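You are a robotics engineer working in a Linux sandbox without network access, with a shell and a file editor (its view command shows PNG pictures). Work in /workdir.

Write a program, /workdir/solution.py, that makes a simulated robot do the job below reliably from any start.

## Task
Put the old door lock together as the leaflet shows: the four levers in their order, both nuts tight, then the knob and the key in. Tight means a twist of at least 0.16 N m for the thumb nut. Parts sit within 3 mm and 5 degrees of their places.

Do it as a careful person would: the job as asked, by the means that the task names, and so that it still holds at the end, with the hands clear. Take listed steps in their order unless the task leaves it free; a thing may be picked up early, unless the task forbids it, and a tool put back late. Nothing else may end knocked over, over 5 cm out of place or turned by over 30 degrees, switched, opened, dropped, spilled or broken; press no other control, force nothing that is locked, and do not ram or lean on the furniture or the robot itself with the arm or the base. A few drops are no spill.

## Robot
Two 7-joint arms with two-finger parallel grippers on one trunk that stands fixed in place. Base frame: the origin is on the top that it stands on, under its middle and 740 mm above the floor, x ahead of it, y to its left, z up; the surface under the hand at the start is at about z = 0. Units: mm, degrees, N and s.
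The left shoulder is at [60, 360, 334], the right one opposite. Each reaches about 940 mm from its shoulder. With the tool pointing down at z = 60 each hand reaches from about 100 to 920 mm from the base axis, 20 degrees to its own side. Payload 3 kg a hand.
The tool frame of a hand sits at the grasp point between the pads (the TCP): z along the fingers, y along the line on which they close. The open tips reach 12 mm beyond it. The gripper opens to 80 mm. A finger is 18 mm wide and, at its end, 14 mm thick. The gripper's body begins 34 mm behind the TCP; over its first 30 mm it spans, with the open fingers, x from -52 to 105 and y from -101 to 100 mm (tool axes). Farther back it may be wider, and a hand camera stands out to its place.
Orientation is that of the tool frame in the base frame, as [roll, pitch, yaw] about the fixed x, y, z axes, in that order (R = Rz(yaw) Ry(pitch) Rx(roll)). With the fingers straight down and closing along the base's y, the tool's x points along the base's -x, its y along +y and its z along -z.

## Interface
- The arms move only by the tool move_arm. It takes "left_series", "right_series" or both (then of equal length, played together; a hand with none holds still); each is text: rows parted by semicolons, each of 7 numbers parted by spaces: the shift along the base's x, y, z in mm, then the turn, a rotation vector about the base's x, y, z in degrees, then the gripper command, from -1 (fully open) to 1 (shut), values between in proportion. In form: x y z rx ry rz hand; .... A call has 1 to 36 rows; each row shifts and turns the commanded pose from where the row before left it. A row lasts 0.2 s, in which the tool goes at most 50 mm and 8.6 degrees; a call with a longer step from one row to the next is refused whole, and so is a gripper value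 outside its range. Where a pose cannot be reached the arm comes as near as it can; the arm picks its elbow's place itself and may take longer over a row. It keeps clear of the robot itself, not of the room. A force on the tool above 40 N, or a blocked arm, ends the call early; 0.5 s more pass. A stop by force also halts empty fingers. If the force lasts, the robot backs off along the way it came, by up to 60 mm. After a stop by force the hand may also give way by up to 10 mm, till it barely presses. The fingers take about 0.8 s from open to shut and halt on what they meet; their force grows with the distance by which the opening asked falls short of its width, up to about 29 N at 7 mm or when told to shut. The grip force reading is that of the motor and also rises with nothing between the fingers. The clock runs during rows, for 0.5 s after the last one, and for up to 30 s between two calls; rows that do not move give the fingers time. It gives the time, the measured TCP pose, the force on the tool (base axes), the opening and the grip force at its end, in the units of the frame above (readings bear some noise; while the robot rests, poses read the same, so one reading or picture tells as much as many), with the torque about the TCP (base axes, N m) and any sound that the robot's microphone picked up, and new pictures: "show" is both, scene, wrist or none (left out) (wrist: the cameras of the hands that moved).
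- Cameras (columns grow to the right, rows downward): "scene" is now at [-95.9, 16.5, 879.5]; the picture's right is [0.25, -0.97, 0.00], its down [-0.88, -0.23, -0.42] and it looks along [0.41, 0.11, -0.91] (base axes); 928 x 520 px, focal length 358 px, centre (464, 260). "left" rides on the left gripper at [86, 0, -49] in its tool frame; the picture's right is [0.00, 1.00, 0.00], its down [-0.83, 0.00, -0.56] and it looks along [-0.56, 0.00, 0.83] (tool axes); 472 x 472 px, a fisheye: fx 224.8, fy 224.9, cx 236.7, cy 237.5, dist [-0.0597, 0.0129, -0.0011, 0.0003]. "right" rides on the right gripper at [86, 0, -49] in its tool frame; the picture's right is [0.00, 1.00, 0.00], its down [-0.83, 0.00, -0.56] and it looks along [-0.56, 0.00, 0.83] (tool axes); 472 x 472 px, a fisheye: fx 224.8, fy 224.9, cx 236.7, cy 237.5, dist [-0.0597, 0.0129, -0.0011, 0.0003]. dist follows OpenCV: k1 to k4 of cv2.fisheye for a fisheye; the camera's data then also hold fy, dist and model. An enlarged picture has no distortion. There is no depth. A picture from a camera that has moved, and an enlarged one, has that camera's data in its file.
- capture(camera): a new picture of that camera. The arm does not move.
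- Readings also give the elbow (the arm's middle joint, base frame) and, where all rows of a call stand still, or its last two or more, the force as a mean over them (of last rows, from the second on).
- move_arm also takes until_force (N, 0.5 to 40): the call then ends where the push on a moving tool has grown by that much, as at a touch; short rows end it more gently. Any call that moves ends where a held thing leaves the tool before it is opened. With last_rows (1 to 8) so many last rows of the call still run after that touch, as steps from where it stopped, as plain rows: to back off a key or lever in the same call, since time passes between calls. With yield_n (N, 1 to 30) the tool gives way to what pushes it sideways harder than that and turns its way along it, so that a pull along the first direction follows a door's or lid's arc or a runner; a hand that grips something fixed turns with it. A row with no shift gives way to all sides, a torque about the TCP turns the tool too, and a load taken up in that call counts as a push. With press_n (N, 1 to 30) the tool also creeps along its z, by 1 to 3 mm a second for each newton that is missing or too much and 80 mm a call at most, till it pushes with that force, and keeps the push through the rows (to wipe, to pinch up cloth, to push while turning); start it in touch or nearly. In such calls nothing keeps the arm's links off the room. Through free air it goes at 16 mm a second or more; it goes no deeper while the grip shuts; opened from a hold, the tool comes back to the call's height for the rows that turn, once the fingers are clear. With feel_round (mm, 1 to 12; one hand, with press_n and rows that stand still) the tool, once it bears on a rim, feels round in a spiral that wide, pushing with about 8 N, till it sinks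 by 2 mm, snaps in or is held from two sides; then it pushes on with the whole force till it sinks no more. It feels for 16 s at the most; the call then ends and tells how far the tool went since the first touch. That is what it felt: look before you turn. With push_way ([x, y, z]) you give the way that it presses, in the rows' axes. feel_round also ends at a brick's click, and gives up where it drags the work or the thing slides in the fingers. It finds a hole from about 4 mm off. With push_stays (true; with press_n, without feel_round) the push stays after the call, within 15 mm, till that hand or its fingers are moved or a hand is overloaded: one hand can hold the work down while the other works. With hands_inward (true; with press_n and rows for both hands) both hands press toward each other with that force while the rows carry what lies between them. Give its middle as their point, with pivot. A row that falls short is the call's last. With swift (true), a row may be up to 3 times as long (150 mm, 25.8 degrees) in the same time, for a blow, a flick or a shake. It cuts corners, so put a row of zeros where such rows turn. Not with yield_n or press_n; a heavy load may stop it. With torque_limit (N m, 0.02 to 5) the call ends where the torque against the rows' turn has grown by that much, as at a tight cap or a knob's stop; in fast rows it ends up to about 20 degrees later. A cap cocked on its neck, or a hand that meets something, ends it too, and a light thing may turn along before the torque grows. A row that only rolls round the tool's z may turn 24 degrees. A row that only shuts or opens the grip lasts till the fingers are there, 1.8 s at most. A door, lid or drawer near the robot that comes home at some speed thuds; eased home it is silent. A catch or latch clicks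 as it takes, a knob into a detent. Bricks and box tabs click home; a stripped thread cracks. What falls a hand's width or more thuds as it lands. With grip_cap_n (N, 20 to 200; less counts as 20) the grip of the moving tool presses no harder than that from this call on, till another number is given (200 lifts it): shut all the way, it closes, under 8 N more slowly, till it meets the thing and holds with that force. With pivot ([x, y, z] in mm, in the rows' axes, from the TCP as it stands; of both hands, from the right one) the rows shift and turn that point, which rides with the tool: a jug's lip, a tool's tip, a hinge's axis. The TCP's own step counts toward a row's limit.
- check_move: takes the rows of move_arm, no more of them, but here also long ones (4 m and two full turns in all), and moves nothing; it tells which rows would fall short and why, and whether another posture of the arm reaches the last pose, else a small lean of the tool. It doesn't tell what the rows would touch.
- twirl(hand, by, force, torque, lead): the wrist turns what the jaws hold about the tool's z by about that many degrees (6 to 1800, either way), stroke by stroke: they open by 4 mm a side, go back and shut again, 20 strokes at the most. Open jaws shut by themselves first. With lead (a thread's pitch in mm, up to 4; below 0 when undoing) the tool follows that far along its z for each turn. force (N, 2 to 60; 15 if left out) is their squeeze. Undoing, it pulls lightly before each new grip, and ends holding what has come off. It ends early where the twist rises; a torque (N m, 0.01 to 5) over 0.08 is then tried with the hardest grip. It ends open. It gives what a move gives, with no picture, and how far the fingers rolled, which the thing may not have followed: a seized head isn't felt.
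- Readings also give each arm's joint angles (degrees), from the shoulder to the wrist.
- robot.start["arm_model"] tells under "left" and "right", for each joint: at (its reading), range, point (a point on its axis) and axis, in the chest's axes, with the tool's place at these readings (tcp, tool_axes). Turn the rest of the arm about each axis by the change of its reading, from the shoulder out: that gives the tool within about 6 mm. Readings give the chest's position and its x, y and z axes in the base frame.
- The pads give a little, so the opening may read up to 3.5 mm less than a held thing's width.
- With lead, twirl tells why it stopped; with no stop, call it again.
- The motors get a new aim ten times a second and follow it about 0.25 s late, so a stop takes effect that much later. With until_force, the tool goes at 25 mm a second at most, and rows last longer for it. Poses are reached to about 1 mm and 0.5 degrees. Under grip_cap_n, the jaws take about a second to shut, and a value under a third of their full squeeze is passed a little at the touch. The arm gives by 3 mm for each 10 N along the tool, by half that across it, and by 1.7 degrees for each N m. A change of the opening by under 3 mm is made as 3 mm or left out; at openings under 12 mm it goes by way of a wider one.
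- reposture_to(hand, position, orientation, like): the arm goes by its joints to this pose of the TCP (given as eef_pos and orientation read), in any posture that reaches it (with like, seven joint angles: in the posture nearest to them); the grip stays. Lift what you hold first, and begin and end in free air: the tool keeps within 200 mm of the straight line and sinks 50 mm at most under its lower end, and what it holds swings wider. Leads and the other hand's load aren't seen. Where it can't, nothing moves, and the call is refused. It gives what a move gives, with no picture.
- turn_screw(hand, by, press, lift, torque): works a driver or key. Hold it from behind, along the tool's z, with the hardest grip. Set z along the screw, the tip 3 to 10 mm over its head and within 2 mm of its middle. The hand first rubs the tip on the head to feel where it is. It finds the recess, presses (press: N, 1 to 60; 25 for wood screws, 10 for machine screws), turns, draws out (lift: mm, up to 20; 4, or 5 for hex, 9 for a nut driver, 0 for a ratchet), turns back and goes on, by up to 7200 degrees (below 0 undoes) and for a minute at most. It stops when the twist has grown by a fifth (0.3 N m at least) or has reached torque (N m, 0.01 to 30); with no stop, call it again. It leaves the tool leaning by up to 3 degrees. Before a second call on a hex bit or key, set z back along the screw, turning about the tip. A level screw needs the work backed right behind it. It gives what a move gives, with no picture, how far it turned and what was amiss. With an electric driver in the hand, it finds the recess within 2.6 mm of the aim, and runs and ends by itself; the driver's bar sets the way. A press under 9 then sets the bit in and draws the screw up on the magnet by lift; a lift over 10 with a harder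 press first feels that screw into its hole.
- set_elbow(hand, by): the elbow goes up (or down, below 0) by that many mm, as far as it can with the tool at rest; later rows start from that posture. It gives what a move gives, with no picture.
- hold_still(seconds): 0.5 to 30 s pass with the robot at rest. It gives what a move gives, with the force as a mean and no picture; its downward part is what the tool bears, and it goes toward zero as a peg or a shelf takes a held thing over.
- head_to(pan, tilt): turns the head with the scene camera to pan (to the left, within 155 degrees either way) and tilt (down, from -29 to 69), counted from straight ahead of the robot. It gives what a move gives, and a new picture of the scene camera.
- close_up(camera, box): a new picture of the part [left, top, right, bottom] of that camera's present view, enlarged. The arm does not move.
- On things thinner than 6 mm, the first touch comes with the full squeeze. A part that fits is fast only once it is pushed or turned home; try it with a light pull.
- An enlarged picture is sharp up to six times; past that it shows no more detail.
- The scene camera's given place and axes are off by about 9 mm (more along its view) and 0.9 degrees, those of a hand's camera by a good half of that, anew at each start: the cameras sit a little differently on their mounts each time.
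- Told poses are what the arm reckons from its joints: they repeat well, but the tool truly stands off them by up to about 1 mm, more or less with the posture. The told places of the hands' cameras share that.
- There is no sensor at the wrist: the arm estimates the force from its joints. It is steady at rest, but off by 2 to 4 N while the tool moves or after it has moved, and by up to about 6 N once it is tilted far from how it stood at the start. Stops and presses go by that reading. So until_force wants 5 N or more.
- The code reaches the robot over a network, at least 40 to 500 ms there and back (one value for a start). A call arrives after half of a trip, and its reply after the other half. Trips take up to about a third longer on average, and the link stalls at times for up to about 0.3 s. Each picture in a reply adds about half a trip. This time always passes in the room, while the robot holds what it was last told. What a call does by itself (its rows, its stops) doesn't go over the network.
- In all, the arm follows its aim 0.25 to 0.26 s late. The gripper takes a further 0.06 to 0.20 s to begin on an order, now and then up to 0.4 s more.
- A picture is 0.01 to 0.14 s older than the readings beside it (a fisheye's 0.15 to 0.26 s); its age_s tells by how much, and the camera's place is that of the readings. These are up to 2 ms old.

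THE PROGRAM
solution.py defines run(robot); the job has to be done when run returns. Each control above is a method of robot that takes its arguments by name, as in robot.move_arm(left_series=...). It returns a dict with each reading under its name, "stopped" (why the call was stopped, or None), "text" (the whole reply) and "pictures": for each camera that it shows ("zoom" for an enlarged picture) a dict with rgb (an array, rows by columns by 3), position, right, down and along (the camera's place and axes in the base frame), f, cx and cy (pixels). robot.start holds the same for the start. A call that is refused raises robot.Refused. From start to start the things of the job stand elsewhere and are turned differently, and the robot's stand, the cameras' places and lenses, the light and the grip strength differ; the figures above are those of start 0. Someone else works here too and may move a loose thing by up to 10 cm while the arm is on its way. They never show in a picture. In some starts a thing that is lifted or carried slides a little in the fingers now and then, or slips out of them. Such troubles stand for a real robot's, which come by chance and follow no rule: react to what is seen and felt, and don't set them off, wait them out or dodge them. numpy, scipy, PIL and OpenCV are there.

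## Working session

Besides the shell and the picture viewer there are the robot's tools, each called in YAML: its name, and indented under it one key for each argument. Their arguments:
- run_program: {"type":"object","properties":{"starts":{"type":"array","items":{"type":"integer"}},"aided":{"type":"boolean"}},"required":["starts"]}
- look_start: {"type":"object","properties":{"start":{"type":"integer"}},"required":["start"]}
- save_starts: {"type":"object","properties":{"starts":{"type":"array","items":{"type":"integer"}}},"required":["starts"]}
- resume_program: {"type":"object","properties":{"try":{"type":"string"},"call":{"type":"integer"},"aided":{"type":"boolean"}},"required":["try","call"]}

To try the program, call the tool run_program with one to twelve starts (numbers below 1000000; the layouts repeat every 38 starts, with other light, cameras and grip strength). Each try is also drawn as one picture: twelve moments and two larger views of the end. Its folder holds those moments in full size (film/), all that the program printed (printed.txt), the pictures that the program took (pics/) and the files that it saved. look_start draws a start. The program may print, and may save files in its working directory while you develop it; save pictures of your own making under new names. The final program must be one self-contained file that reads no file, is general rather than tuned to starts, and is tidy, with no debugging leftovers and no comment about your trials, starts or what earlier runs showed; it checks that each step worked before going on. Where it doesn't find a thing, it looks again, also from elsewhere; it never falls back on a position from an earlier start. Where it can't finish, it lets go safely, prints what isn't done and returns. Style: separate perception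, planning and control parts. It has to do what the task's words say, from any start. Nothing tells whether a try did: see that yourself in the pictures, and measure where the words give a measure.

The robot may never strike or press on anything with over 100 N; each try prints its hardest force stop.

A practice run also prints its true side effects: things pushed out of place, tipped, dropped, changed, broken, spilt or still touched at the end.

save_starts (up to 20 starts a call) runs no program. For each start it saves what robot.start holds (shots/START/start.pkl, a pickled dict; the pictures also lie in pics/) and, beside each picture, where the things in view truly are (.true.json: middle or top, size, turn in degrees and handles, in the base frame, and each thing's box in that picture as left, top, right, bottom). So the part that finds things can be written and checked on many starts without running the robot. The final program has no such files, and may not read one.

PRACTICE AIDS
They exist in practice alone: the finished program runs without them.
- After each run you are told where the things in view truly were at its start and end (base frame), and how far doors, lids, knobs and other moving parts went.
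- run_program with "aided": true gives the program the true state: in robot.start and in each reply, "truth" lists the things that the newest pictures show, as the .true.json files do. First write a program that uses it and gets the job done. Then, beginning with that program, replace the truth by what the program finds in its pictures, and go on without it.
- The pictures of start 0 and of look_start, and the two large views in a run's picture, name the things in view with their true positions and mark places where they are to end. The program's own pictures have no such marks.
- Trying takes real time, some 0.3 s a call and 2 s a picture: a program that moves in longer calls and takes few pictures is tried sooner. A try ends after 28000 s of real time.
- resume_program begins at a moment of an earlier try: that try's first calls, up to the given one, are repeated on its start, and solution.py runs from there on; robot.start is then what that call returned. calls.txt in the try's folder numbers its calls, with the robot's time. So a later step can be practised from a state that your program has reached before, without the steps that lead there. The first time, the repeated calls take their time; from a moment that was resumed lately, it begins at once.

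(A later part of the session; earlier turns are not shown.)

```bash
cd /workdir; cat src/d2_scene.py src/f_ctl.py
```

```text
SURE, SEEN, LIKELY = 0.7, 0.5, 0.35
# Till the table is seen, the hands keep to this rectangle (x0, x1, y0, y1).
NEAR_SPACE = (-100, 670, -400, 400)
LEVERS = (('brass', -20), ('steel', -18), ('copper', -16), ('black', -14))


def area_round(point, reach):
    return point[0] - reach, point[0] + reach, point[1] - reach, point[1] + reach


def best_of(found):
    return max(found, key=lambda item: item[0], default=(0.0, None))


class Scene:
    """The things on the table, in the order in which they are looked for, and where they are."""

    def __init__(self, shoulders):
        nut = nut_kind()
        kinds = {'robot': trunk_kind(shoulders), 'leaflet': leaflet_kind(), 'case': case_kind(), 'jig': jig_kind(),
                 'cover': cover_kind(), 'knob': knob_kind(), 'dead bolt': dead_bolt_kind(), 'latch': latch_kind(),
                 **{f'{material} lever': lever_kind(material, gate) for material, gate in LEVERS},
                 'board': board_kind(), 'follower': follower_kind(), 'first nut': nut, 'second nut': nut,
                 'key block': key_block_kind(), 'key': key_kind()}
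        self.things = {name: Thing(name, kind) for name, kind in kinds.items()}
        self['robot'].pose = np.eye(4)
        self.lock = [self['case'], self['jig']]
        self.socket = socket_shape()
        self.table = NEAR_SPACE
        self.cluttered = np.zeros((0, 3))

    def __getitem__(self, name):
        return self.things[name]

    def others(self, *without):
        return [thing for thing in self.things.values() if thing.pose is not None and thing not in without]

    def missing(self):
        return [thing for thing in self.things.values() if thing.pose is None]

    @property
    def ceiling(self):
        """The height under which a hand may meet something that is not known."""
        return max([70] + [thing.shape.corners[:, 2].max() + 20 for thing in self.missing()])

    def put(self, thing, pose):
        """Notes where a thing is; all that belongs to the lock goes with any of its parts."""
        if thing in self.lock:
            for part in set(self.lock) - {thing}:
                part.pose = pose if part.pose is None else pose @ inverse(thing.pose) @ part.pose
        thing.pose = pose

    def neighbours(self, thing, reach):
        """The loose things within reach of a thing, the nearest first."""
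        tree = cKDTree(carry(thing.pose, thing.shape.cloud))
        gaps = {other: tree.query(carry(other.pose, thinned(other.shape.cloud, 400)))[0].min()
                for other in self.others(thing, *self.lock) if other.kind.loose}
        return sorted((other for other in gaps if gaps[other] < reach), key=gaps.get)

    def burdens(self, thing):
        """The loose things that lie on a thing."""
        def over(upper, lower):
            above = carry(lower.pose, thinned(lower.shape.skin, 400))[:, None] + np.arange(3, 40, 2)[:, None] * Z
            return np.sum(upper.shape.distance(carry(inverse(upper.pose), above)).min(1) < 0)
        return [other for other in self.neighbours(thing, 25) if over(other, thing) > over(thing, other) + 1]

    def candidates(self, thing, views, area):
        """Poses that a thing may have according to the views, as (belief, pose): the usual ones first."""
        kind, others = thing.kind, self.others(thing, self['jig'] if thing is self['case'] else None)
        if thing is self['leaflet']:
            yield [find_leaflet(views[::max(len(views) // 4, 1)], area, others)]
            return
        if thing is self['key'] and self['key block'].pose is not None:
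            steps = lattice(*[(-2, 0, 2)] * 3, [0], [0], (-10, 0, 10))
            yield [best_fit(kind.shape, stand, views, others, stand, (2, 2, 2, 2, 2, 6), steps, 1.0)
                   for stand in self['key block'].pose @ np.array([yaw(0), yaw(180)]) @ KEY_IN_BLOCK]
        yield search(kind, views, others, area, kind.rests[:1], 5)
        if len(kind.rests) > 1 or kind.leans:
            yield [(0.93 * score, pose) for score, pose in search(kind, views, others, area, kind.rests[1:] + kind.leans, 6)]

    def refine(self, thing, views):
        """Fits a thing to close views of it, trying all ways in which it can lie there; gives the belief."""
        shape, span = thing.shape, (-6, -3, 0, 3, 6)
        found = [best_fit(shape, thing.pose, views, self.others(thing), shift(*thing.middle), thing.kind.slack,
                          lattice(span, span, span, [0], [0], span), 1.2)]
        if thing.kind.loose:
            found += itertools.chain(*self.candidates(thing, views, area_round(thing.middle, shape.radius + 20)))
        score, pose = best_of(found)
        log('refine', thing.name, score, pose, np.array(sorted(s for s, _ in found)[::-1][:6]))  #dev
        if score > SEEN:
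            thing.pose = self.settled(thing, pose, views) if thing.kind.loose else pose
        return score

    def settled(self, thing, pose, views):
        """A pose that is nearly flat made quite flat, unless the views speak against it."""
        shape, others = thing.shape, self.others(thing)
        flat = thing.kind.rested(pose, 8)
        if flat is not pose:
            flat = fit(shape, flat, views, others, (3, 3, 0.02, 0.02, 0.02, 4), 2.0)
            log('flat?', belief(shape, flat, views, others), belief(shape, pose, views, others), flat)  #dev
            if belief(shape, flat, views, others) > belief(shape, pose, views, others) - 0.06:
                pose = flat
        return thing.kind.rested(pose)

    def track(self, thing, views, frame, slack, *rounds):
        """Fits a thing near where it is thought to be, in rounds (spans in the frame's axes, blur) that
        look ever wider till it is clearly seen. Gives the pose, or None."""
        others, found = self.others(thing, self['jig'] if thing is self['case'] else None), []
        for spans, blur in rounds:
            steps = lattice(*[np.linspace(-span, span, 5) if span else [0] for span in spans])
            score, pose = best_fit(thing.shape, thing.pose, views, others, frame, slack, steps, blur)
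            moved = norm(carry(pose, thing.shape.corners) - thing.corners).mean()
            found.append((score - 0.16 * soft_step(moved, 2, 10), pose))
            log('track', thing.name, found[-1][0], step_between(thing.pose @ shift(*thing.shape.middle), found[-1][1] @ shift(*thing.shape.middle)))  #dev
            if found[-1][0] > SURE:
                break
        score, pose = best_of(found)
        return pose if score > SEEN - 0.1 else None

    def lock_offset(self, views):
        """The move from where the lock is thought to be to where the views show it; none if they do not."""
        part = self['cover' if self['cover'] in self.lock else 'case']
        pose = self.track(part, views, shift(*part.middle), (2, 2, 1.2, 0.3, 0.3, 0.6),
                          ((2, 2, 0, 0, 0, 0), 0.6), ((8, 8, 0, 0, 0, 3), 1.8))
        return np.eye(4) if pose is None else pose @ inverse(part.pose)

    def right_way_round(self, thing, pose, views):
        """Looks for the small parts that tell how the key and the knob are turned: the bit and the spindle."""
        if thing is self['key']:
            return max((pose, pose @ yaw(180)), key=lambda pose: belief(thing.shape, pose, views, self.others(thing)))
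        if thing is self['knob']:
            head = Thing('head', Kind(Shape(thing.shape.solids[1:])))
            head.pose = pose
            fits = [fit(SPINDLE, pose @ yaw(angle), views, [head], (0.7, 0.7, 0.7, 0.3, 0.3, 8), 1.0, pose)
                    for angle in range(-40, 50, 10)]
            log('spindle', np.array([(heading(inverse(pose) @ f), belief(SPINDLE, f, views, [head])) for f in fits]).T)  #dev
            return max(fits, key=lambda pose: belief(SPINDLE, pose, views, [head]))
        return pose

    def calibrate(self, views, pad_views):
        """Corrects the cameras by views of the case from all sides and one each of its hand's shut pads."""
        case, cameras = self['case'], [view.camera for view in pad_views]
        for reach, blur in ((18, 1.8), (5, 0.8), (2.5, 0.5)):
            span = np.linspace(-reach, reach, 11)
            steps = lattice(span, span, span[2::3], [0], [0], span[4:7] / 2)
            fits = [(view, *best_fit(case.shape, case.pose, [view], [], shift(*case.middle),
                                     (6, 6, 6, 1.5, 1.5, 2), steps, blur)) for view in views]
            sightings = [(view, pose) for view, score, pose in fits if score > LIKELY + 0.1]
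            if any(sum(view.camera is camera for view, _ in sightings) < 3 for camera in cameras):
                raise Trouble('the case is not seen well enough to correct the cameras')
            level = shift(*case.pose[:2, 3], JIG_HEIGHT) @ yaw(heading(case.pose))
            self.put(case, calibrate(cameras, sightings, level, [find_pads(view, reach / 2) for view in pad_views]))
        log('cal', np.array([score for _, score, _ in fits]), case.pose, *[c.correction for c in cameras])  #dev
# ---------------------------------------------------------------------------------------------
# Control
# ---------------------------------------------------------------------------------------------

class Slip(Trouble):
    def __init__(self, thing):
        super().__init__(f'the {thing.name} slipped out of the fingers')
        thing.inspected = False


class Body:
    """The robot: its readings, moves, grippers and hand cameras."""
    TOUCH = 6.0

    def __init__(self, robot):
        self.robot, self.state = robot, robot.start
        chest = shift(*self.state['chest position'])
        chest[:3, :3] = Rotation.from_matrix(np.transpose(self.state['chest axes'])).as_matrix()
        self.arms = {hand: Arm(self.state['arm_model'][hand], chest) for hand in HANDS}
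        self.cameras = {hand: Camera(hand, self.state['pictures'][hand], self.tool(hand)) for hand in HANDS}
        self.commands = dict.fromkeys(HANDS, -1.0)
        self.loads, self.gaps = {}, {}

    def tool(self, hand):
        pose = shift(*self.state[f'{hand}_eef_pos'])
        pose[:3, :3] = Rotation.from_euler('xyz', self.state[f'{hand}_orientation'], degrees=True).as_matrix()
        return pose

    def posture(self, hand):
        return np.array(self.state[f'{hand}_joint angles'], float)

    def opening(self, hand):
        return float(self.state[f'{hand}_finger_gap'])

    def call(self, control, **arguments):
        """Calls one of the robot's controls and keeps its readings."""
        try:
            reply = getattr(self.robot, control)(**arguments)
        except self.robot.Refused as refusal:
            raise NoWay(f'{control} was refused: {refusal}') from None
        self.state = {**self.state, **reply}
        for hand, (thing, grip) in list(self.loads.items()):
            thing.pose = self.tool(hand) @ inverse(grip)
            if self.opening(hand) < self.gaps[hand] - max(2.5, 0.25 * self.gaps[hand]):
                del self.loads[hand]
                raise Slip(thing)
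        return reply

    def bear(self, hand, thing):
        """Notes that a thing, as it is now, rides with a hand."""
        self.loads[hand] = thing, inverse(thing.pose) @ self.tool(hand)
        self.gaps[hand] = self.opening(hand)

    def rows(self, hand, steps, **options):
        """Plays rows of shift and turn; tells why they were stopped, if they were."""
        text = ';'.join(' '.join(f'{value:.3f}' for value in (*step, self.commands[hand])) for step in steps)
        return self.call('move_arm', **{f'{hand}_series': text}, **options)['stopped']

    def glide(self, hand, goal, pace=30.0, **options):
        """Moves the tool straight to a pose, by `pace` mm a row; tells why it was stopped, if it was."""
        step = step_between(self.tool(hand), goal)
        count = int(np.clip(np.ceil(max(norm(step[:3]) / pace, norm(step[3:]) / 6)), 1, 36))
        return self.rows(hand, [step / count] * count, **options)

    def feel_to(self, hand, goal, pace=4.5, force=TOUCH):
        """Moves slowly to a pose; tells whether something was touched on the way."""
        return bool(self.glide(hand, goal, pace, until_force=force))

    def feel_round(self, hand, width, force):
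        """Searches in a spiral for the hole or pin that a held thing bears beside, and pushes it home."""
        self.rows(hand, [np.zeros(6)] * 3, press_n=force, feel_round=width, push_way=[0, 0, -1])

    def rise(self, hand, by):
        self.glide(hand, shift(z=by) @ self.tool(hand), 15)

    def settle(self, hand, goal, point, tolerance):
        """Corrects the tool till a point that rides with it is within the tolerance of where it should be."""
        for _ in range(6):
            tool = self.tool(hand)
            miss = carry(goal, point) - carry(tool, point)
            if norm(miss * [1, 1, 0.4]) < tolerance and turn_between(tool, goal) < 0.7:
                break
            if turn_between(tool, goal) >= 0.7:
                self.glide(hand, goal, 3)
            else:
                self.glide(hand, shift(*miss) @ tool, 3)

    def swing(self, hand, tool, posture):
        """Moves an arm by its joints; where the robot refuses that, the tool goes the same way in rows."""
        angles = Rotation.from_matrix(tool[:3, :3]).as_euler('xyz', degrees=True)
        try:
            stopped = self.call('reposture_to', hand=hand, position=tool[:3, 3].tolist(), orientation=angles.tolist(),
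                                like=posture.tolist())['stopped']
        except NoWay:
            way = [self.tool(hand), *self.arms[hand].chain(np.linspace(self.posture(hand), posture, 31)[1:-1])[0], tool]
            stopped = self.rows(hand, [step_between(*pair) for pair in zip(way, way[1:])])
        if stopped or norm(self.tool(hand)[:3, 3] - tool[:3, 3]) > 8:
            raise NoWay(f'the {hand} arm did not get through')

    def set_opening(self, hand, opening):
        command = float(np.clip(1 - 2 * opening / FULL_OPENING, -1, 1))
        if command != self.commands[hand]:
            self.commands[hand] = command
            self.rows(hand, [np.zeros(6)])

    def twirl(self, hand, by, torque, lead):
        """Turns what is between the fingers; tells whether the twist rose to the torque. The fingers end open."""
        self.loads.pop(hand, None)
        stopped = self.call('twirl', hand=hand, by=by, torque=torque, lead=lead, force=25)['stopped']
        self.commands[hand] = 1 - 2 * self.opening(hand) / FULL_OPENING
        log('twirl', by, torque, stopped, self.state.get('fingers rolled'), self.tool(hand))  #dev
        return 'torque' in (stopped or '')

    def look(self, hand, points, margin):
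        """An enlarged picture of some points."""
        camera, tool = self.cameras[hand], self.tool(hand)
        reply = self.call('close_up', camera=hand, box=camera.box(tool, np.atleast_2d(points), margin))
        return View(reply['pictures']['zoom'], camera, tool, self.opening(hand))
```

```bash
cd /workdir; cat src/e_plan.py
```

```text
# ---------------------------------------------------------------------------------------------
# Planning
# ---------------------------------------------------------------------------------------------

class Arm:
    """An arm's joints: where they bring the tool, and which angles bring it to a pose."""
    BALL_RADII = np.array([85, 75, 75, 75, 72, 72, 60, 62, 80, 58])
    LEEWAY = np.array([12, 12, 12, 6, 12, 12, 15])

    def __init__(self, model, chest):
        self.zero = np.array(model['at'], float)
        self.low, self.high = (np.array(model['range'], float) + [3, -3]).T
        self.points = carry(chest, np.array(model['point'], float))
        self.axes = unit(np.array(model['axis'], float)) @ chest[:3, :3].T
        self.tool = shift(*model['tcp'])
        self.tool[:3, :3] = Rotation.from_matrix(np.transpose(model['tool_axes'])).as_matrix()
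        self.tool = chest @ self.tool
        self.shoulder = self.points[1]

    def chain(self, postures):
        """For each posture: the tool's pose, a point on each joint's axis, and the axes."""
        angles = np.radians(np.atleast_2d(postures) - self.zero)[..., None, None]
        turn, offset = np.eye(3), np.zeros((len(angles), 3))
        points, axes = [], []
        for joint, (point, axis) in enumerate(zip(self.points, self.axes)):
            points.append(turn @ point + offset)
            axes.append(turn @ axis + 0 * offset)
            cross = np.cross(np.eye(3), axis)
            turn = turn @ (np.eye(3) + np.sin(angles[:, joint]) * cross
                           + (1 - np.cos(angles[:, joint])) * (cross @ cross))
            offset = points[-1] - turn @ point
        moved = np.tile(np.eye(4), (len(angles), 1, 1))
        moved[:, :3, :3], moved[:, :3, 3] = turn, offset
        return moved @ self.tool, np.stack(points, 1), np.stack(axes, 1)

    def balls(self, postures):
        """The middles of balls that cover the arm from the elbow to the gripper."""
        tools, points, axes = self.chain(postures)
        elbow, wrist = points[:, 3], points[:, 4]
        forearm = [elbow + share * (wrist - elbow) for share in (0, 0.25, 0.5, 0.75)]
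        sides = [wrist + 45 * axes[:, 5], wrist - 45 * axes[:, 5]]
        return np.stack(forearm + sides + [carry(tools, -back * Z) for back in (255, 207, 150, 105)], 1)

    def solve(self, goals, postures, rounds=30):
        """Postures near the given ones that reach the goals, and which of them do."""
        postures = np.clip(np.broadcast_to(postures, (len(goals), 7)), self.low, self.high)
        misses, active = np.full(len(goals), np.inf), np.arange(len(goals))
        for _ in range(rounds):
            if not len(active):
                break
            tools, points, axes = self.chain(postures[active])
            turns = Rotation.from_matrix(goals[active, :3, :3] @ tools[:, :3, :3].transpose(0, 2, 1)).as_rotvec()
            errors = np.hstack([(goals[active, :3, 3] - tools[:, :3, 3]) / 300, turns])
            misses[active] = 300 * norm(errors)
            rates = np.concatenate([np.cross(axes, tools[:, None, :3, 3] - points) / 300, axes], 2)
            wanted = (rates @ errors[..., None])[..., 0]
            free = np.where(wanted > 0, postures[active] < self.high, postures[active] > self.low)
            rates *= np.where(free, 1, 0.1)[..., None]
            weights = np.linalg.solve(rates.transpose(0, 2, 1) @ rates + 1e-3 * np.eye(6), errors[..., None])
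            steps = np.degrees(rates @ weights)[..., 0]
            steps *= 25 / np.maximum(np.abs(steps).max(1, keepdims=True), 25)
            postures[active] = np.clip(postures[active] + steps, self.low, self.high)
            active = active[misses[active] > 0.1]
        return postures, misses < 0.5

    def first_guess(self, goals, swivel):
        """Rough elbow-up postures for the goals, with the elbow swung aside by an angle."""
        wrists = carry(goals, -207 * Z) - self.shoulder
        far = np.clip((norm(wrists[:, :2]) - 300) / 450, 0, 1)[:, None]
        postures = (1 - far) * [0, -12, 0, 160, 0, 25, 0] + far * [0, 55, 0, 70, 0, 55, 0]
        postures[:, 0] = np.sign(self.axes[0, 2]) * np.degrees(np.arctan2(wrists[:, 1], wrists[:, 0])) - swivel
        postures[:, 2] = swivel
        tools, _, axes = self.chain(postures)
        relative = inverse(tools) @ goals
        twist = np.degrees(np.arctan2(relative[:, 1, 0] - relative[:, 0, 1], relative[:, 0, 0] + relative[:, 1, 1]))
        middle = (self.low[6] + self.high[6]) / 2
        postures[:, 6] = (twist * np.sign(np.sum(axes[:, 6] * tools[:, :3, 2], 1)) - middle + 180) % 360 - 180 + middle
        return postures

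    def strain(self, postures):
        """How awkward postures are: near the joints' ends, twisted, or with the wrist straight."""
        leeway = np.minimum(postures - self.low, self.high - postures)
        return (soft_step(leeway, self.LEEWAY, 0).sum(1) * 1.5 + soft_step(postures[:, 5], 16, 4) * 1.5
                + soft_step(postures[:, 3], 55, 20) * 2 + (np.abs(postures[:, 2]) + np.abs(postures[:, 4])) / 100)


class Room:
    """What one arm has to keep clear of: the table and what surrounds it, some things and the other arm."""

    def __init__(self, table, things, other_arm):
        self.points = np.concatenate([carry(thing.pose, thing.shape.cloud) for thing in things])
        self.tree = cKDTree(self.points)
        self.table, self.other_arm = table, other_arm

    def bounds(self, points):
        """How far points stay off the wall behind the table, and off whatever may stand beside the table."""
        (_, wall, right, left), (x, y, z) = self.table, np.moveaxis(points, -1, 0)
        return np.minimum(wall - x, np.maximum(np.minimum(y - right, left - y) + 250, z - 300))

    def margin(self, points, radii=0.0):
        """How far points, or balls, stay off everything; the least along the last axis."""
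        middles, sizes = self.other_arm
        free = np.minimum(self.tree.query(points, distance_upper_bound=np.max(radii) + 40)[0], points[..., 2])
        free = np.minimum(free, self.bounds(points))
        for middle, size in zip(middles, sizes):
            free = np.minimum(free, norm(points - middle) - size)
        return (free - radii).min(-1)

    def gripper_margin(self, tools, openings, stroke):
        margins = np.zeros(len(tools))
        for some in np.array_split(np.arange(len(tools)), len(tools) // 24 + 1) if len(tools) else ():
            middle = tools[some, :3, 3].mean(0)
            distances = norm(self.points - middle) - norm(tools[some, :3, 3] - middle).max()
            lowest = carry(tools[some], lattice((-52, 107), (-101, 101), (-34,)))[..., 2].min()
            near = (distances < 55 + openings[some].max() / 2) | ((distances < 190) & (self.points[:, 2] > lowest - 10))
            margins[some] = gripper_clearance(tools[some], openings[some], self.points[near], stroke)
        return margins


# A hand holding a thing: the tool's pose in the thing's frame, the thing's pose, and the hold before.
Hold = namedtuple('Hold', 'hand grip width cost pose posture before', defaults=(None, None, None))
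# Where a held thing goes next: to its 'seat', to the 'table' or into the other 'hand' (which takes it by `then`).
Plan = namedtuple('Plan', 'where hold then', defaults=(None,))

STANDOFF, OVERHANG = 65.0, 5.0
TABLE_SPARE, SEAT_SPARE = 4.0, 1.8
# The robot keeps a gripper this far from the axes of its arms' feet, from this height up.
FOOT_KEEP_OUT, FOOT_LEVEL = 109.0, 22.0
GRIPPER_OUTLINE = np.concatenate([GRIPPER_BULK, across_gripper(lattice((-9, 9), (FINGER_TIP, -8)), 54, 5)])


def other_hand(hand):
    return HANDS[1 - HANDS.index(hand)]


def is_shallow(thing, hold):
    """Whether only the very tips of the fingers would hold the thing."""
    points = carry(inverse(hold.grip), thing.shape.cloud)
    return gripper_height(thing.pose @ hold.grip, hold.width) > carry(thing.pose @ hold.grip, points[
        np.abs(points[:, 0]) < 9])[:, 2].max() - 2.6


def cheapest(holds, count):
    return sorted(holds, key=lambda hold: hold.cost)[:count]


class Planner:
    def __init__(self, body, scene):
        self.body, self.scene, self.arms = body, scene, body.arms
        self.parks = {hand: self.station(hand, 300, 560, 570) for hand in HANDS}
        self.failures = {hand: [] for hand in HANDS}

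    @contextlib.contextmanager
    def attempt(self, hand, tool):
        """Makes a tool pose, and those like it, less welcome if something goes wrong there."""
        try:
            yield
        except Trouble:
            self.failures[hand].append(tool)
            raise

    def station(self, hand, x, aside, z):
        """A tool pose and posture high over the table, from which the camera looks down at it."""
        arm, side = self.arms[hand], np.sign(self.arms[hand].shoulder[1])
        tool = yaw(np.clip(side * (aside - 360) / 12, -15, 15)) @ pitch(198)
        tool[:3, 3] = [x, side * aside, z] - tool[:3, :3] @ self.body.cameras[hand].mount[:3, 3]
        return tool, arm.solve(tool[None], arm.first_guess(tool[None], 0))[0][0]

    def room(self, hand, without=None, as_it_stands=False):
        """The room of one arm. The other one counts as parked, unless it holds something."""
        other = other_hand(hand)
        posture = self.body.posture(other) if as_it_stands or other in self.body.loads else self.parks[other][1]
        gripper = carry(self.arms[other].chain(posture)[0][0], [(0, -60, -70), (0, 60, -70), (70, 0, -65), (0, 0, -15)])
        balls = (np.concatenate([self.arms[other].balls(posture)[0], gripper]), [*Arm.BALL_RADII, 50, 50, 42, 30])
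        return Room(self.scene.table, self.scene.others(without), balls)

    def stances(self, hand, tools, room, shifts=()):
        """For each tool pose a posture that is clear of the room and can shift the tool so; and its cost."""
        arm = self.arms[hand]
        postures, costs = np.zeros((len(tools), 7)), np.full(len(tools), np.inf)
        within = norm(carry(tools, -207 * Z) - arm.shoulder) < 810
        for swivel in (0, 40, -40, 80, -80):
            open_ = np.flatnonzero(within & (costs > 2.5))
            if not len(open_):
                break
            found, reached = arm.solve(tools[open_], arm.first_guess(tools[open_], swivel))
            open_, found = open_[reached], found[reached]
            cost = self._stance_costs(arm, found, room)
            for by in shifts:
                goals = tools[open_]
                goals[:, :3, 3] += np.broadcast_to(by, (len(tools), 3))[open_]
                shifted, reached = arm.solve(goals, found)
                reached &= np.abs(shifted - found).max(1, initial=0) < 35
                cost = np.where(reached, np.maximum(cost, self._stance_costs(arm, shifted, room)), np.inf)
            better = cost < costs[open_]
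            postures[open_[better]], costs[open_[better]] = found[better], cost[better]
        for tool in self.failures[hand]:
            costs += 6 * ((norm(tools[:, :3, 3] - tool[:3, 3]) < 90) & (turn_between(tools, tool) < 25))
        return postures, costs + 5 * soft_step(tools[:, 1, 3] * np.sign(arm.shoulder[1]), -120, -400)

    def _stance_costs(self, arm, postures, room):
        if not len(postures):
            return np.zeros(0)
        margins = room.margin(arm.balls(postures), Arm.BALL_RADII)
        outline = carry(arm.chain(postures)[0], GRIPPER_OUTLINE)
        margins = np.minimum(margins, room.bounds(outline).min(1) - 10)
        for other in self.arms.values():
            beside = (outline[..., 2] > FOOT_LEVEL) & (outline[..., 2] < other.shoulder[2])
            off_foot = norm((outline - other.shoulder)[..., :2]) - FOOT_KEEP_OUT
            margins = np.minimum(margins, np.where(beside, off_foot, np.inf).min(1))
        return np.where(margins > 0, arm.strain(postures) + 2 * soft_step(margins, 30, 0), np.inf)

    def holds(self, thing, poses, offers, spare, keep=400, least=0.4, slant=62, lift=STANDOFF):
        """For each pose of a thing, the offered holds that are possible there and can lift it, the cheapest first."""
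        results = [[] for _ in poses]
        for hand in HANDS:
            mine = [offer for offer in offers if offer.hand == hand]
            if not mine or not len(poses):
                continue
            room = self.room(hand, thing)
            tools = poses[:, None] @ np.array([offer.grip for offer in mine])
            openings = np.array([offer.width + 2 * spare for offer in mine])
            slants = 180 - lean(tools)
            costs = np.array([offer.cost for offer in mine]) + slants / 15
            costs[(slants > slant) | (gripper_height(tools, openings) < least - 0.1)] = np.inf
            costs[np.argsort(np.argsort(costs, 1), 1) >= keep] = np.inf
            where, which = np.nonzero(np.isfinite(costs))
            margins = room.gripper_margin(tools[where, which], openings[which], spare + 1.5)
            where, which, margins = where[margins > least], which[margins > least], margins[margins > least]
            tools = tools[where, which]
            postures, strains = self.stances(hand, tools, room, (lift * Z, -STANDOFF * tools[:, :3, 2]))
            costs = costs[where, which] + strains + soft_step(margins, 4, 0) + self._blindness(hand, tools, room)
            for k in np.flatnonzero(np.isfinite(costs)):
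                offer = mine[which[k]]
                results[where[k]].append(Hold(hand, offer.grip, offer.width, costs[k], poses[where[k]],
                                              postures[k], offer))
        return [cheapest(holds, keep) for holds in results]

    def _blindness(self, hand, tools, room):
        """A cost for tool poses from which something blocks the camera's sight of what is below the fingers."""
        eye = self.body.cameras[hand].mount[:3, 3]
        sight = carry(tools, eye + np.linspace(0.2, 0.7, 10)[:, None] * (45 * Z - eye))
        return 2.0 * ((room.tree.query(sight, distance_upper_bound=6)[0] < 6) & (sight[..., 2] > 52)).any(-1)

    @staticmethod
    def offers(thing, odd=False):
        return [Hold(hand, *grip) for hand in HANDS for grip in (thing.kind.odd_grips if odd else thing.kind.grips)]

    def takes(self, thing):
        """The holds by which a lying thing can be taken, and the room that they leave beside it."""
        for odd, spare in itertools.product((False, True), (TABLE_SPARE, SEAT_SPARE)):
            holds = self.holds(thing, thing.pose[None], self.offers(thing, odd), spare, 4000,
                               lift=2 if odd else STANDOFF)[0]
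            if holds:
                return holds[:400], spare
        return [], 0

    def way_up(self, hand, height):
        """The shift that lifts a hand by a height: straight up if it can, or else back along its fingers."""
        tool, held = self.body.tool(hand), self.body.loads.get(hand, (None,))[0]
        ways = np.array([(1 - share) * height * Z - share * STANDOFF * tool[:3, 2] for share in (0, 0.5, 1)])
        tools = np.array([shift(*way) @ tool for way in ways])
        postures, reached = self.arms[hand].solve(tools, self.body.posture(hand))
        clear = reached & np.isfinite(self._stance_costs(self.arms[hand], postures, self.room(hand, held)))
        return ways[clear.argmax()]

    def table_poses(self, thing, rests, count=5):
        """Poses on a few free places of the table."""
        taken = np.concatenate([carry(other.pose, other.shape.cloud) for other in self.scene.others(thing)]
                               + [self.scene.cluttered])
        places = lattice(np.arange(150, 600, 20), np.arange(-560, 561, 20))
        low, high = np.reshape(self.scene.table, (2, 2)).T
        places = places[np.minimum(places - low, high - places).min(1) > thing.shape.radius + 70]
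        free = cKDTree(taken[taken[:, 2] < 150, :2]).query(places)[0] - thing.shape.radius
        costs = norm((places - [400, 0]) * [1, 0.7]) / 100 + 4 * soft_step(free, 70, 10) + np.where(free < 10, np.inf, 0)
        poses = []
        for _ in range(count):
            best = costs.argmin()
            if np.isfinite(costs[best]):
                poses += [shift(*places[best]) @ yaw(angle) @ shift(*-carry(rest, thing.shape.middle)[:2]) @ rest
                          for rest in rests for angle in range(0, 360, 30)]
            costs[norm(places - places[best]) < 110] = np.inf
        return np.array(poses)

    def plan(self, thing, takes, seats=None, slant=50, least=0.4):
        """Where to bring a thing that is taken by one of the holds: to one of its seats if that can be
        done at once, otherwise to where it can be gripped anew. With no seats it is only laid aside."""
        kind, fitting = thing.kind, []
        if seats is not None:
            direct = sum(self.holds(thing, seats, takes, SEAT_SPARE, 60, least, slant), [])
            if direct:
                return Plan('seat', cheapest(direct, 1)[0])
            fitting = sum(self.holds(thing, seats, self.offers(thing), SEAT_SPARE, 60, slant=slant), [])
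        upright = self.table_poses(thing, kind.lies[:1])
        downs = self.holds(thing, shift(z=OVERHANG) @ upright, takes, TABLE_SPARE, 5, least)
        ups = self.holds(thing, upright, fitting, TABLE_SPARE, 5) if fitting else downs
        both = [(down[0].cost + up[0].cost, down[0]) for down, up in zip(downs, ups) if down and up]
        if both:
            return Plan('table', min(both, key=lambda pair: pair[0])[1])
        if fitting:
            onward = [hold._replace(cost=hold.cost + 4) for holds in self.holds(
                thing, upright[::2], self.offers(thing), TABLE_SPARE, 6) for hold in holds]
            plan = self.handover(thing, takes, fitting + onward)
            if plan:
                return plan
        lying = shift(z=OVERHANG) @ self.table_poses(thing, kind.lies, 3)
        anyhow = sum(self.holds(thing, lying, takes, TABLE_SPARE, 3, least), [])
        if not anyhow:
            raise Trouble(f'there is no way to bring the {thing.name} anywhere')
        return Plan('table', cheapest(anyhow, 1)[0])

    def handover(self, thing, takes, wanted):
        """A pose in the air at which the other hand can take the thing over by a wanted hold."""
        wanted = {(hold.hand, hold.grip.tobytes()): hold for hold in cheapest(wanted, len(wanted))[::-1]}.values()
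        pairs = sorted(((give, take) for give in cheapest(takes, 60) for take in wanted if give.hand != take.hand),
                       key=lambda pair: pair[0].cost + pair[1].cost)
        apart = (pair for pair in pairs if self._grippers_apart(*pair))
        turns = Rotation.random(150, random_state=0).as_matrix()
        poses = np.tile(shift(340, 0, 300), (len(turns), 1, 1))
        poses[:, :3, :3] = turns
        poses = poses @ shift(*-thing.shape.middle)
        for give, take in itertools.islice(apart, 8):
            giving, costs = self.stances(give.hand, poses @ give.grip, self.room(give.hand, thing),
                                         [-STANDOFF * (poses @ give.grip)[:, :3, 2]])
            taking, more = self.stances(take.hand, poses @ take.grip, self.room(take.hand, thing),
                                        [-STANDOFF * (poses @ take.grip)[:, :3, 2]])
            for k in np.argsort(costs + more)[:10]:
                balls = self.arms[give.hand].balls(giving[k])[0], self.arms[take.hand].balls(taking[k])[0]
                gaps = norm(balls[0][:, None] - balls[1]) - Arm.BALL_RADII[:, None] - Arm.BALL_RADII
                if np.isfinite(costs[k] + more[k]) and gaps.min() > 15:
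                    return Plan('hand', Hold(give.hand, give.grip, give.width, costs[k], poses[k], giving[k], give),
                                take._replace(pose=poses[k], posture=taking[k]))
        return None

    @staticmethod
    def _grippers_apart(first, second):
        for one, two in ((first, second), (second, first)):
            points = gripper_points(two.width + 4 * TABLE_SPARE)
            if gripper_clearance(one.grip, one.width + 4 * TABLE_SPARE, carry(two.grip, points)) < 12:
                return False
        return True

    def viewpoint(self, target, distance, earlier, slant, hands=HANDS, turned=False, along=None):
        """A hand, tool pose and posture whose camera sees a point from another side than the earlier views;
        if asked, with the hand turned otherwise, too, or looking about along a line."""
        best = None
        for hand in hands:
            mount, room = self.body.cameras[hand].mount, self.room(hand)
            tools = np.array([yaw(turn) @ pitch(180 + tilt) for turn in range(0, 360, 30)
                              for tilt in (58, 46, 34, 17, 0, -15) for _ in range(3)])
            aims = np.array([roll(up)[:3, 2] for up in (0, 17, 34)] * (len(tools) // 3))
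            sights = np.einsum('nij,nj->ni', (tools @ mount)[:, :3, :3], aims)
            tools[:, :3, 3] = target - distance * sights - tools[:, :3, :3] @ mount[:3, 3]
            rays = target - np.linspace(70, distance - 20, 14)[:, None] * sights[:, None]
            swept = carry(tools, gripper_points(FULL_OPENING))
            usable = (room.margin(rays) > 12) & (room.margin(swept) > 25) & (swept[..., 2].min(1) > self.scene.ceiling)
            tools, sights, aims = tools[usable], sights[usable], aims[usable]
            postures, costs = self.stances(hand, tools, room)
            costs += np.abs(np.degrees(np.arccos(np.clip(-sights[:, 2], -1, 1))) - slant) / 15 + 3 * (1 - aims[:, 2])
            costs += norm((postures - self.body.posture(hand)) * [1, 1, 1, 1, 1, 1, 0.5]) / 80
            if along is not None:
                costs += 10 * soft_step(np.abs(sights @ along), 0.6, 0.1)
            for view in earlier:
                costs += 6 * soft_step(norm(sights - unit(target - view.eye)), 0.6, 0)
                if turned and view.camera.hand == hand:
                    costs += 8 * soft_step(turn_between(tools, view.tool), 90, 0)
            if len(costs) and np.isfinite(costs.min()) and (best is None or costs.min() < best[0]):
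                best = costs.min(), hand, tools[costs.argmin()], postures[costs.argmin()]
        if best is None:
            raise NoWay('no camera can be brought to look there')
        return best[1:]

    def _leeway(self, hand):
        """A function of postures: how far the hand with its load and the arm stay off everything, and how high."""
        held, grip = self.body.loads.get(hand, (None, None))
        arm, room = self.arms[hand], self.room(hand, held, as_it_stands=True)
        points = gripper_points(self.body.opening(hand))
        if held:
            points = np.concatenate([points, carry(inverse(grip), thinned(held.shape.points, 80))])

        def leeway(postures):
            swept = carry(arm.chain(postures)[0], points)
            return np.column_stack([room.margin(swept), room.margin(arm.balls(postures), Arm.BALL_RADII),
                                    swept[..., 2].min(1)])
        return leeway

    def lookouts_past(self, hold):
        """Tool poses from which the camera sees past a wide thing in the hand to the place that it is brought to."""
        tool = hold.pose @ hold.grip
        ahead = unit(tool[:3, 0] * [1, 1, 0])
        edge = carry(inverse(hold.grip), self.body.loads[hold.hand][0].shape.corners)[:, 0].max()
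        tools = np.array([shift(*(up * Z - (edge + more) * ahead)) @ tool for more, up in ((5, 100), (-10, 140), (-40, 170))])
        postures, reached = self.arms[hold.hand].solve(tools, hold.posture)
        return tools[reached & np.all(self._leeway(hold.hand)(postures)[:, :2] > [12, 2], 1)]

    def route(self, hand, goal):
        """Postures that lead an arm, and what it holds, clear of everything to the goal posture."""
        arm, leeway, start = self.arms[hand], self._leeway(hand), self.body.posture(hand)
        ends, at_ends = arm.chain([start, goal])[0], leeway([start, goal])
        if np.any(at_ends[1] < [2, -2, 0]):
            raise NoWay(f'the {hand} arm would not be clear of everything there')

        def is_clear(first, second):
            """Only near the two ends may the way be as tight as it is at them."""
            postures = np.linspace(first, second, int(np.abs(second - first).max() / 1.5) + 2)[1:]
            tools = arm.chain(postures)[0][:, None]
            away = norm(tools[..., :3, 3] - ends[:, :3, 3]) + turn_between(tools, ends)
            needed = (at_ends - [2, 2, 6] + away[..., None] * [0.08, 0.04, 0.15]).min(1)
            return np.all(leeway(postures) >= np.minimum(needed, [25, 15, self.scene.ceiling]))

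        stops = [start, goal, *self._stops(arm, start, goal)]
        queue, done = [(0.0, [0])], set()
        while queue:
            length, path = heapq.heappop(queue)
            if path[-1] in done or (len(path) > 1 and not is_clear(stops[path[-2]], stops[path[-1]])):
                continue
            if path[-1] == 1:
                return [posture for a, b in zip(path, path[1:]) for posture in self._swings(arm, stops[a], stops[b])]
            done.add(path[-1])
            for k in set(range(len(stops))) - done:
                heapq.heappush(queue, (length + 30 + norm(stops[k] - stops[path[-1]]), path + [k]))
        raise NoWay(f'the {hand} arm has no clear way')

    def _swings(self, arm, start, end):
        """Parts a move of the joints into swings in which the tool keeps near a straight line."""
        way = arm.chain(np.linspace(start, end, 9))[0][:, :3, 3]
        if (np.abs(end - start).max() < 120 and norm(way - np.linspace(way[0], way[-1], 9)).max() < 120
                and way[:, 2].min() > way[[0, -1], 2].min() - 30):
            return [end]
        return self._swings(arm, start, (start + end) / 2) + self._swings(arm, (start + end) / 2, end)

    @staticmethod
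    def _stops(arm, start, goal):
        """Postures for a detour: above both ends, and drawn in and up at several bearings."""
        stops = []
        for end in (start, goal):
            tool = arm.chain(end)[0][0]
            ways = [50 * Z, 120 * Z, 220 * Z, (-90, 0, 60), (90, 0, 90), (0, 90, 70), (0, -90, 70), -90 * tool[:3, 2]]
            postures, reached = arm.solve(np.array([shift(*way) @ tool for way in ways]), end)
            stops += list(postures[reached])
        for share, wrist in itertools.product((0, 0.5, 1), (start[6], goal[6])):
            bearing = (1 - share) * (start[0] + start[2]) + share * (goal[0] + goal[2])
            stops += [np.array([bearing, lean_, 0, bend, 0, 180 + lean_ - bend, wrist])
                      for lean_, bend in ((-15, 130), (-8, 150))]
        return stops
```

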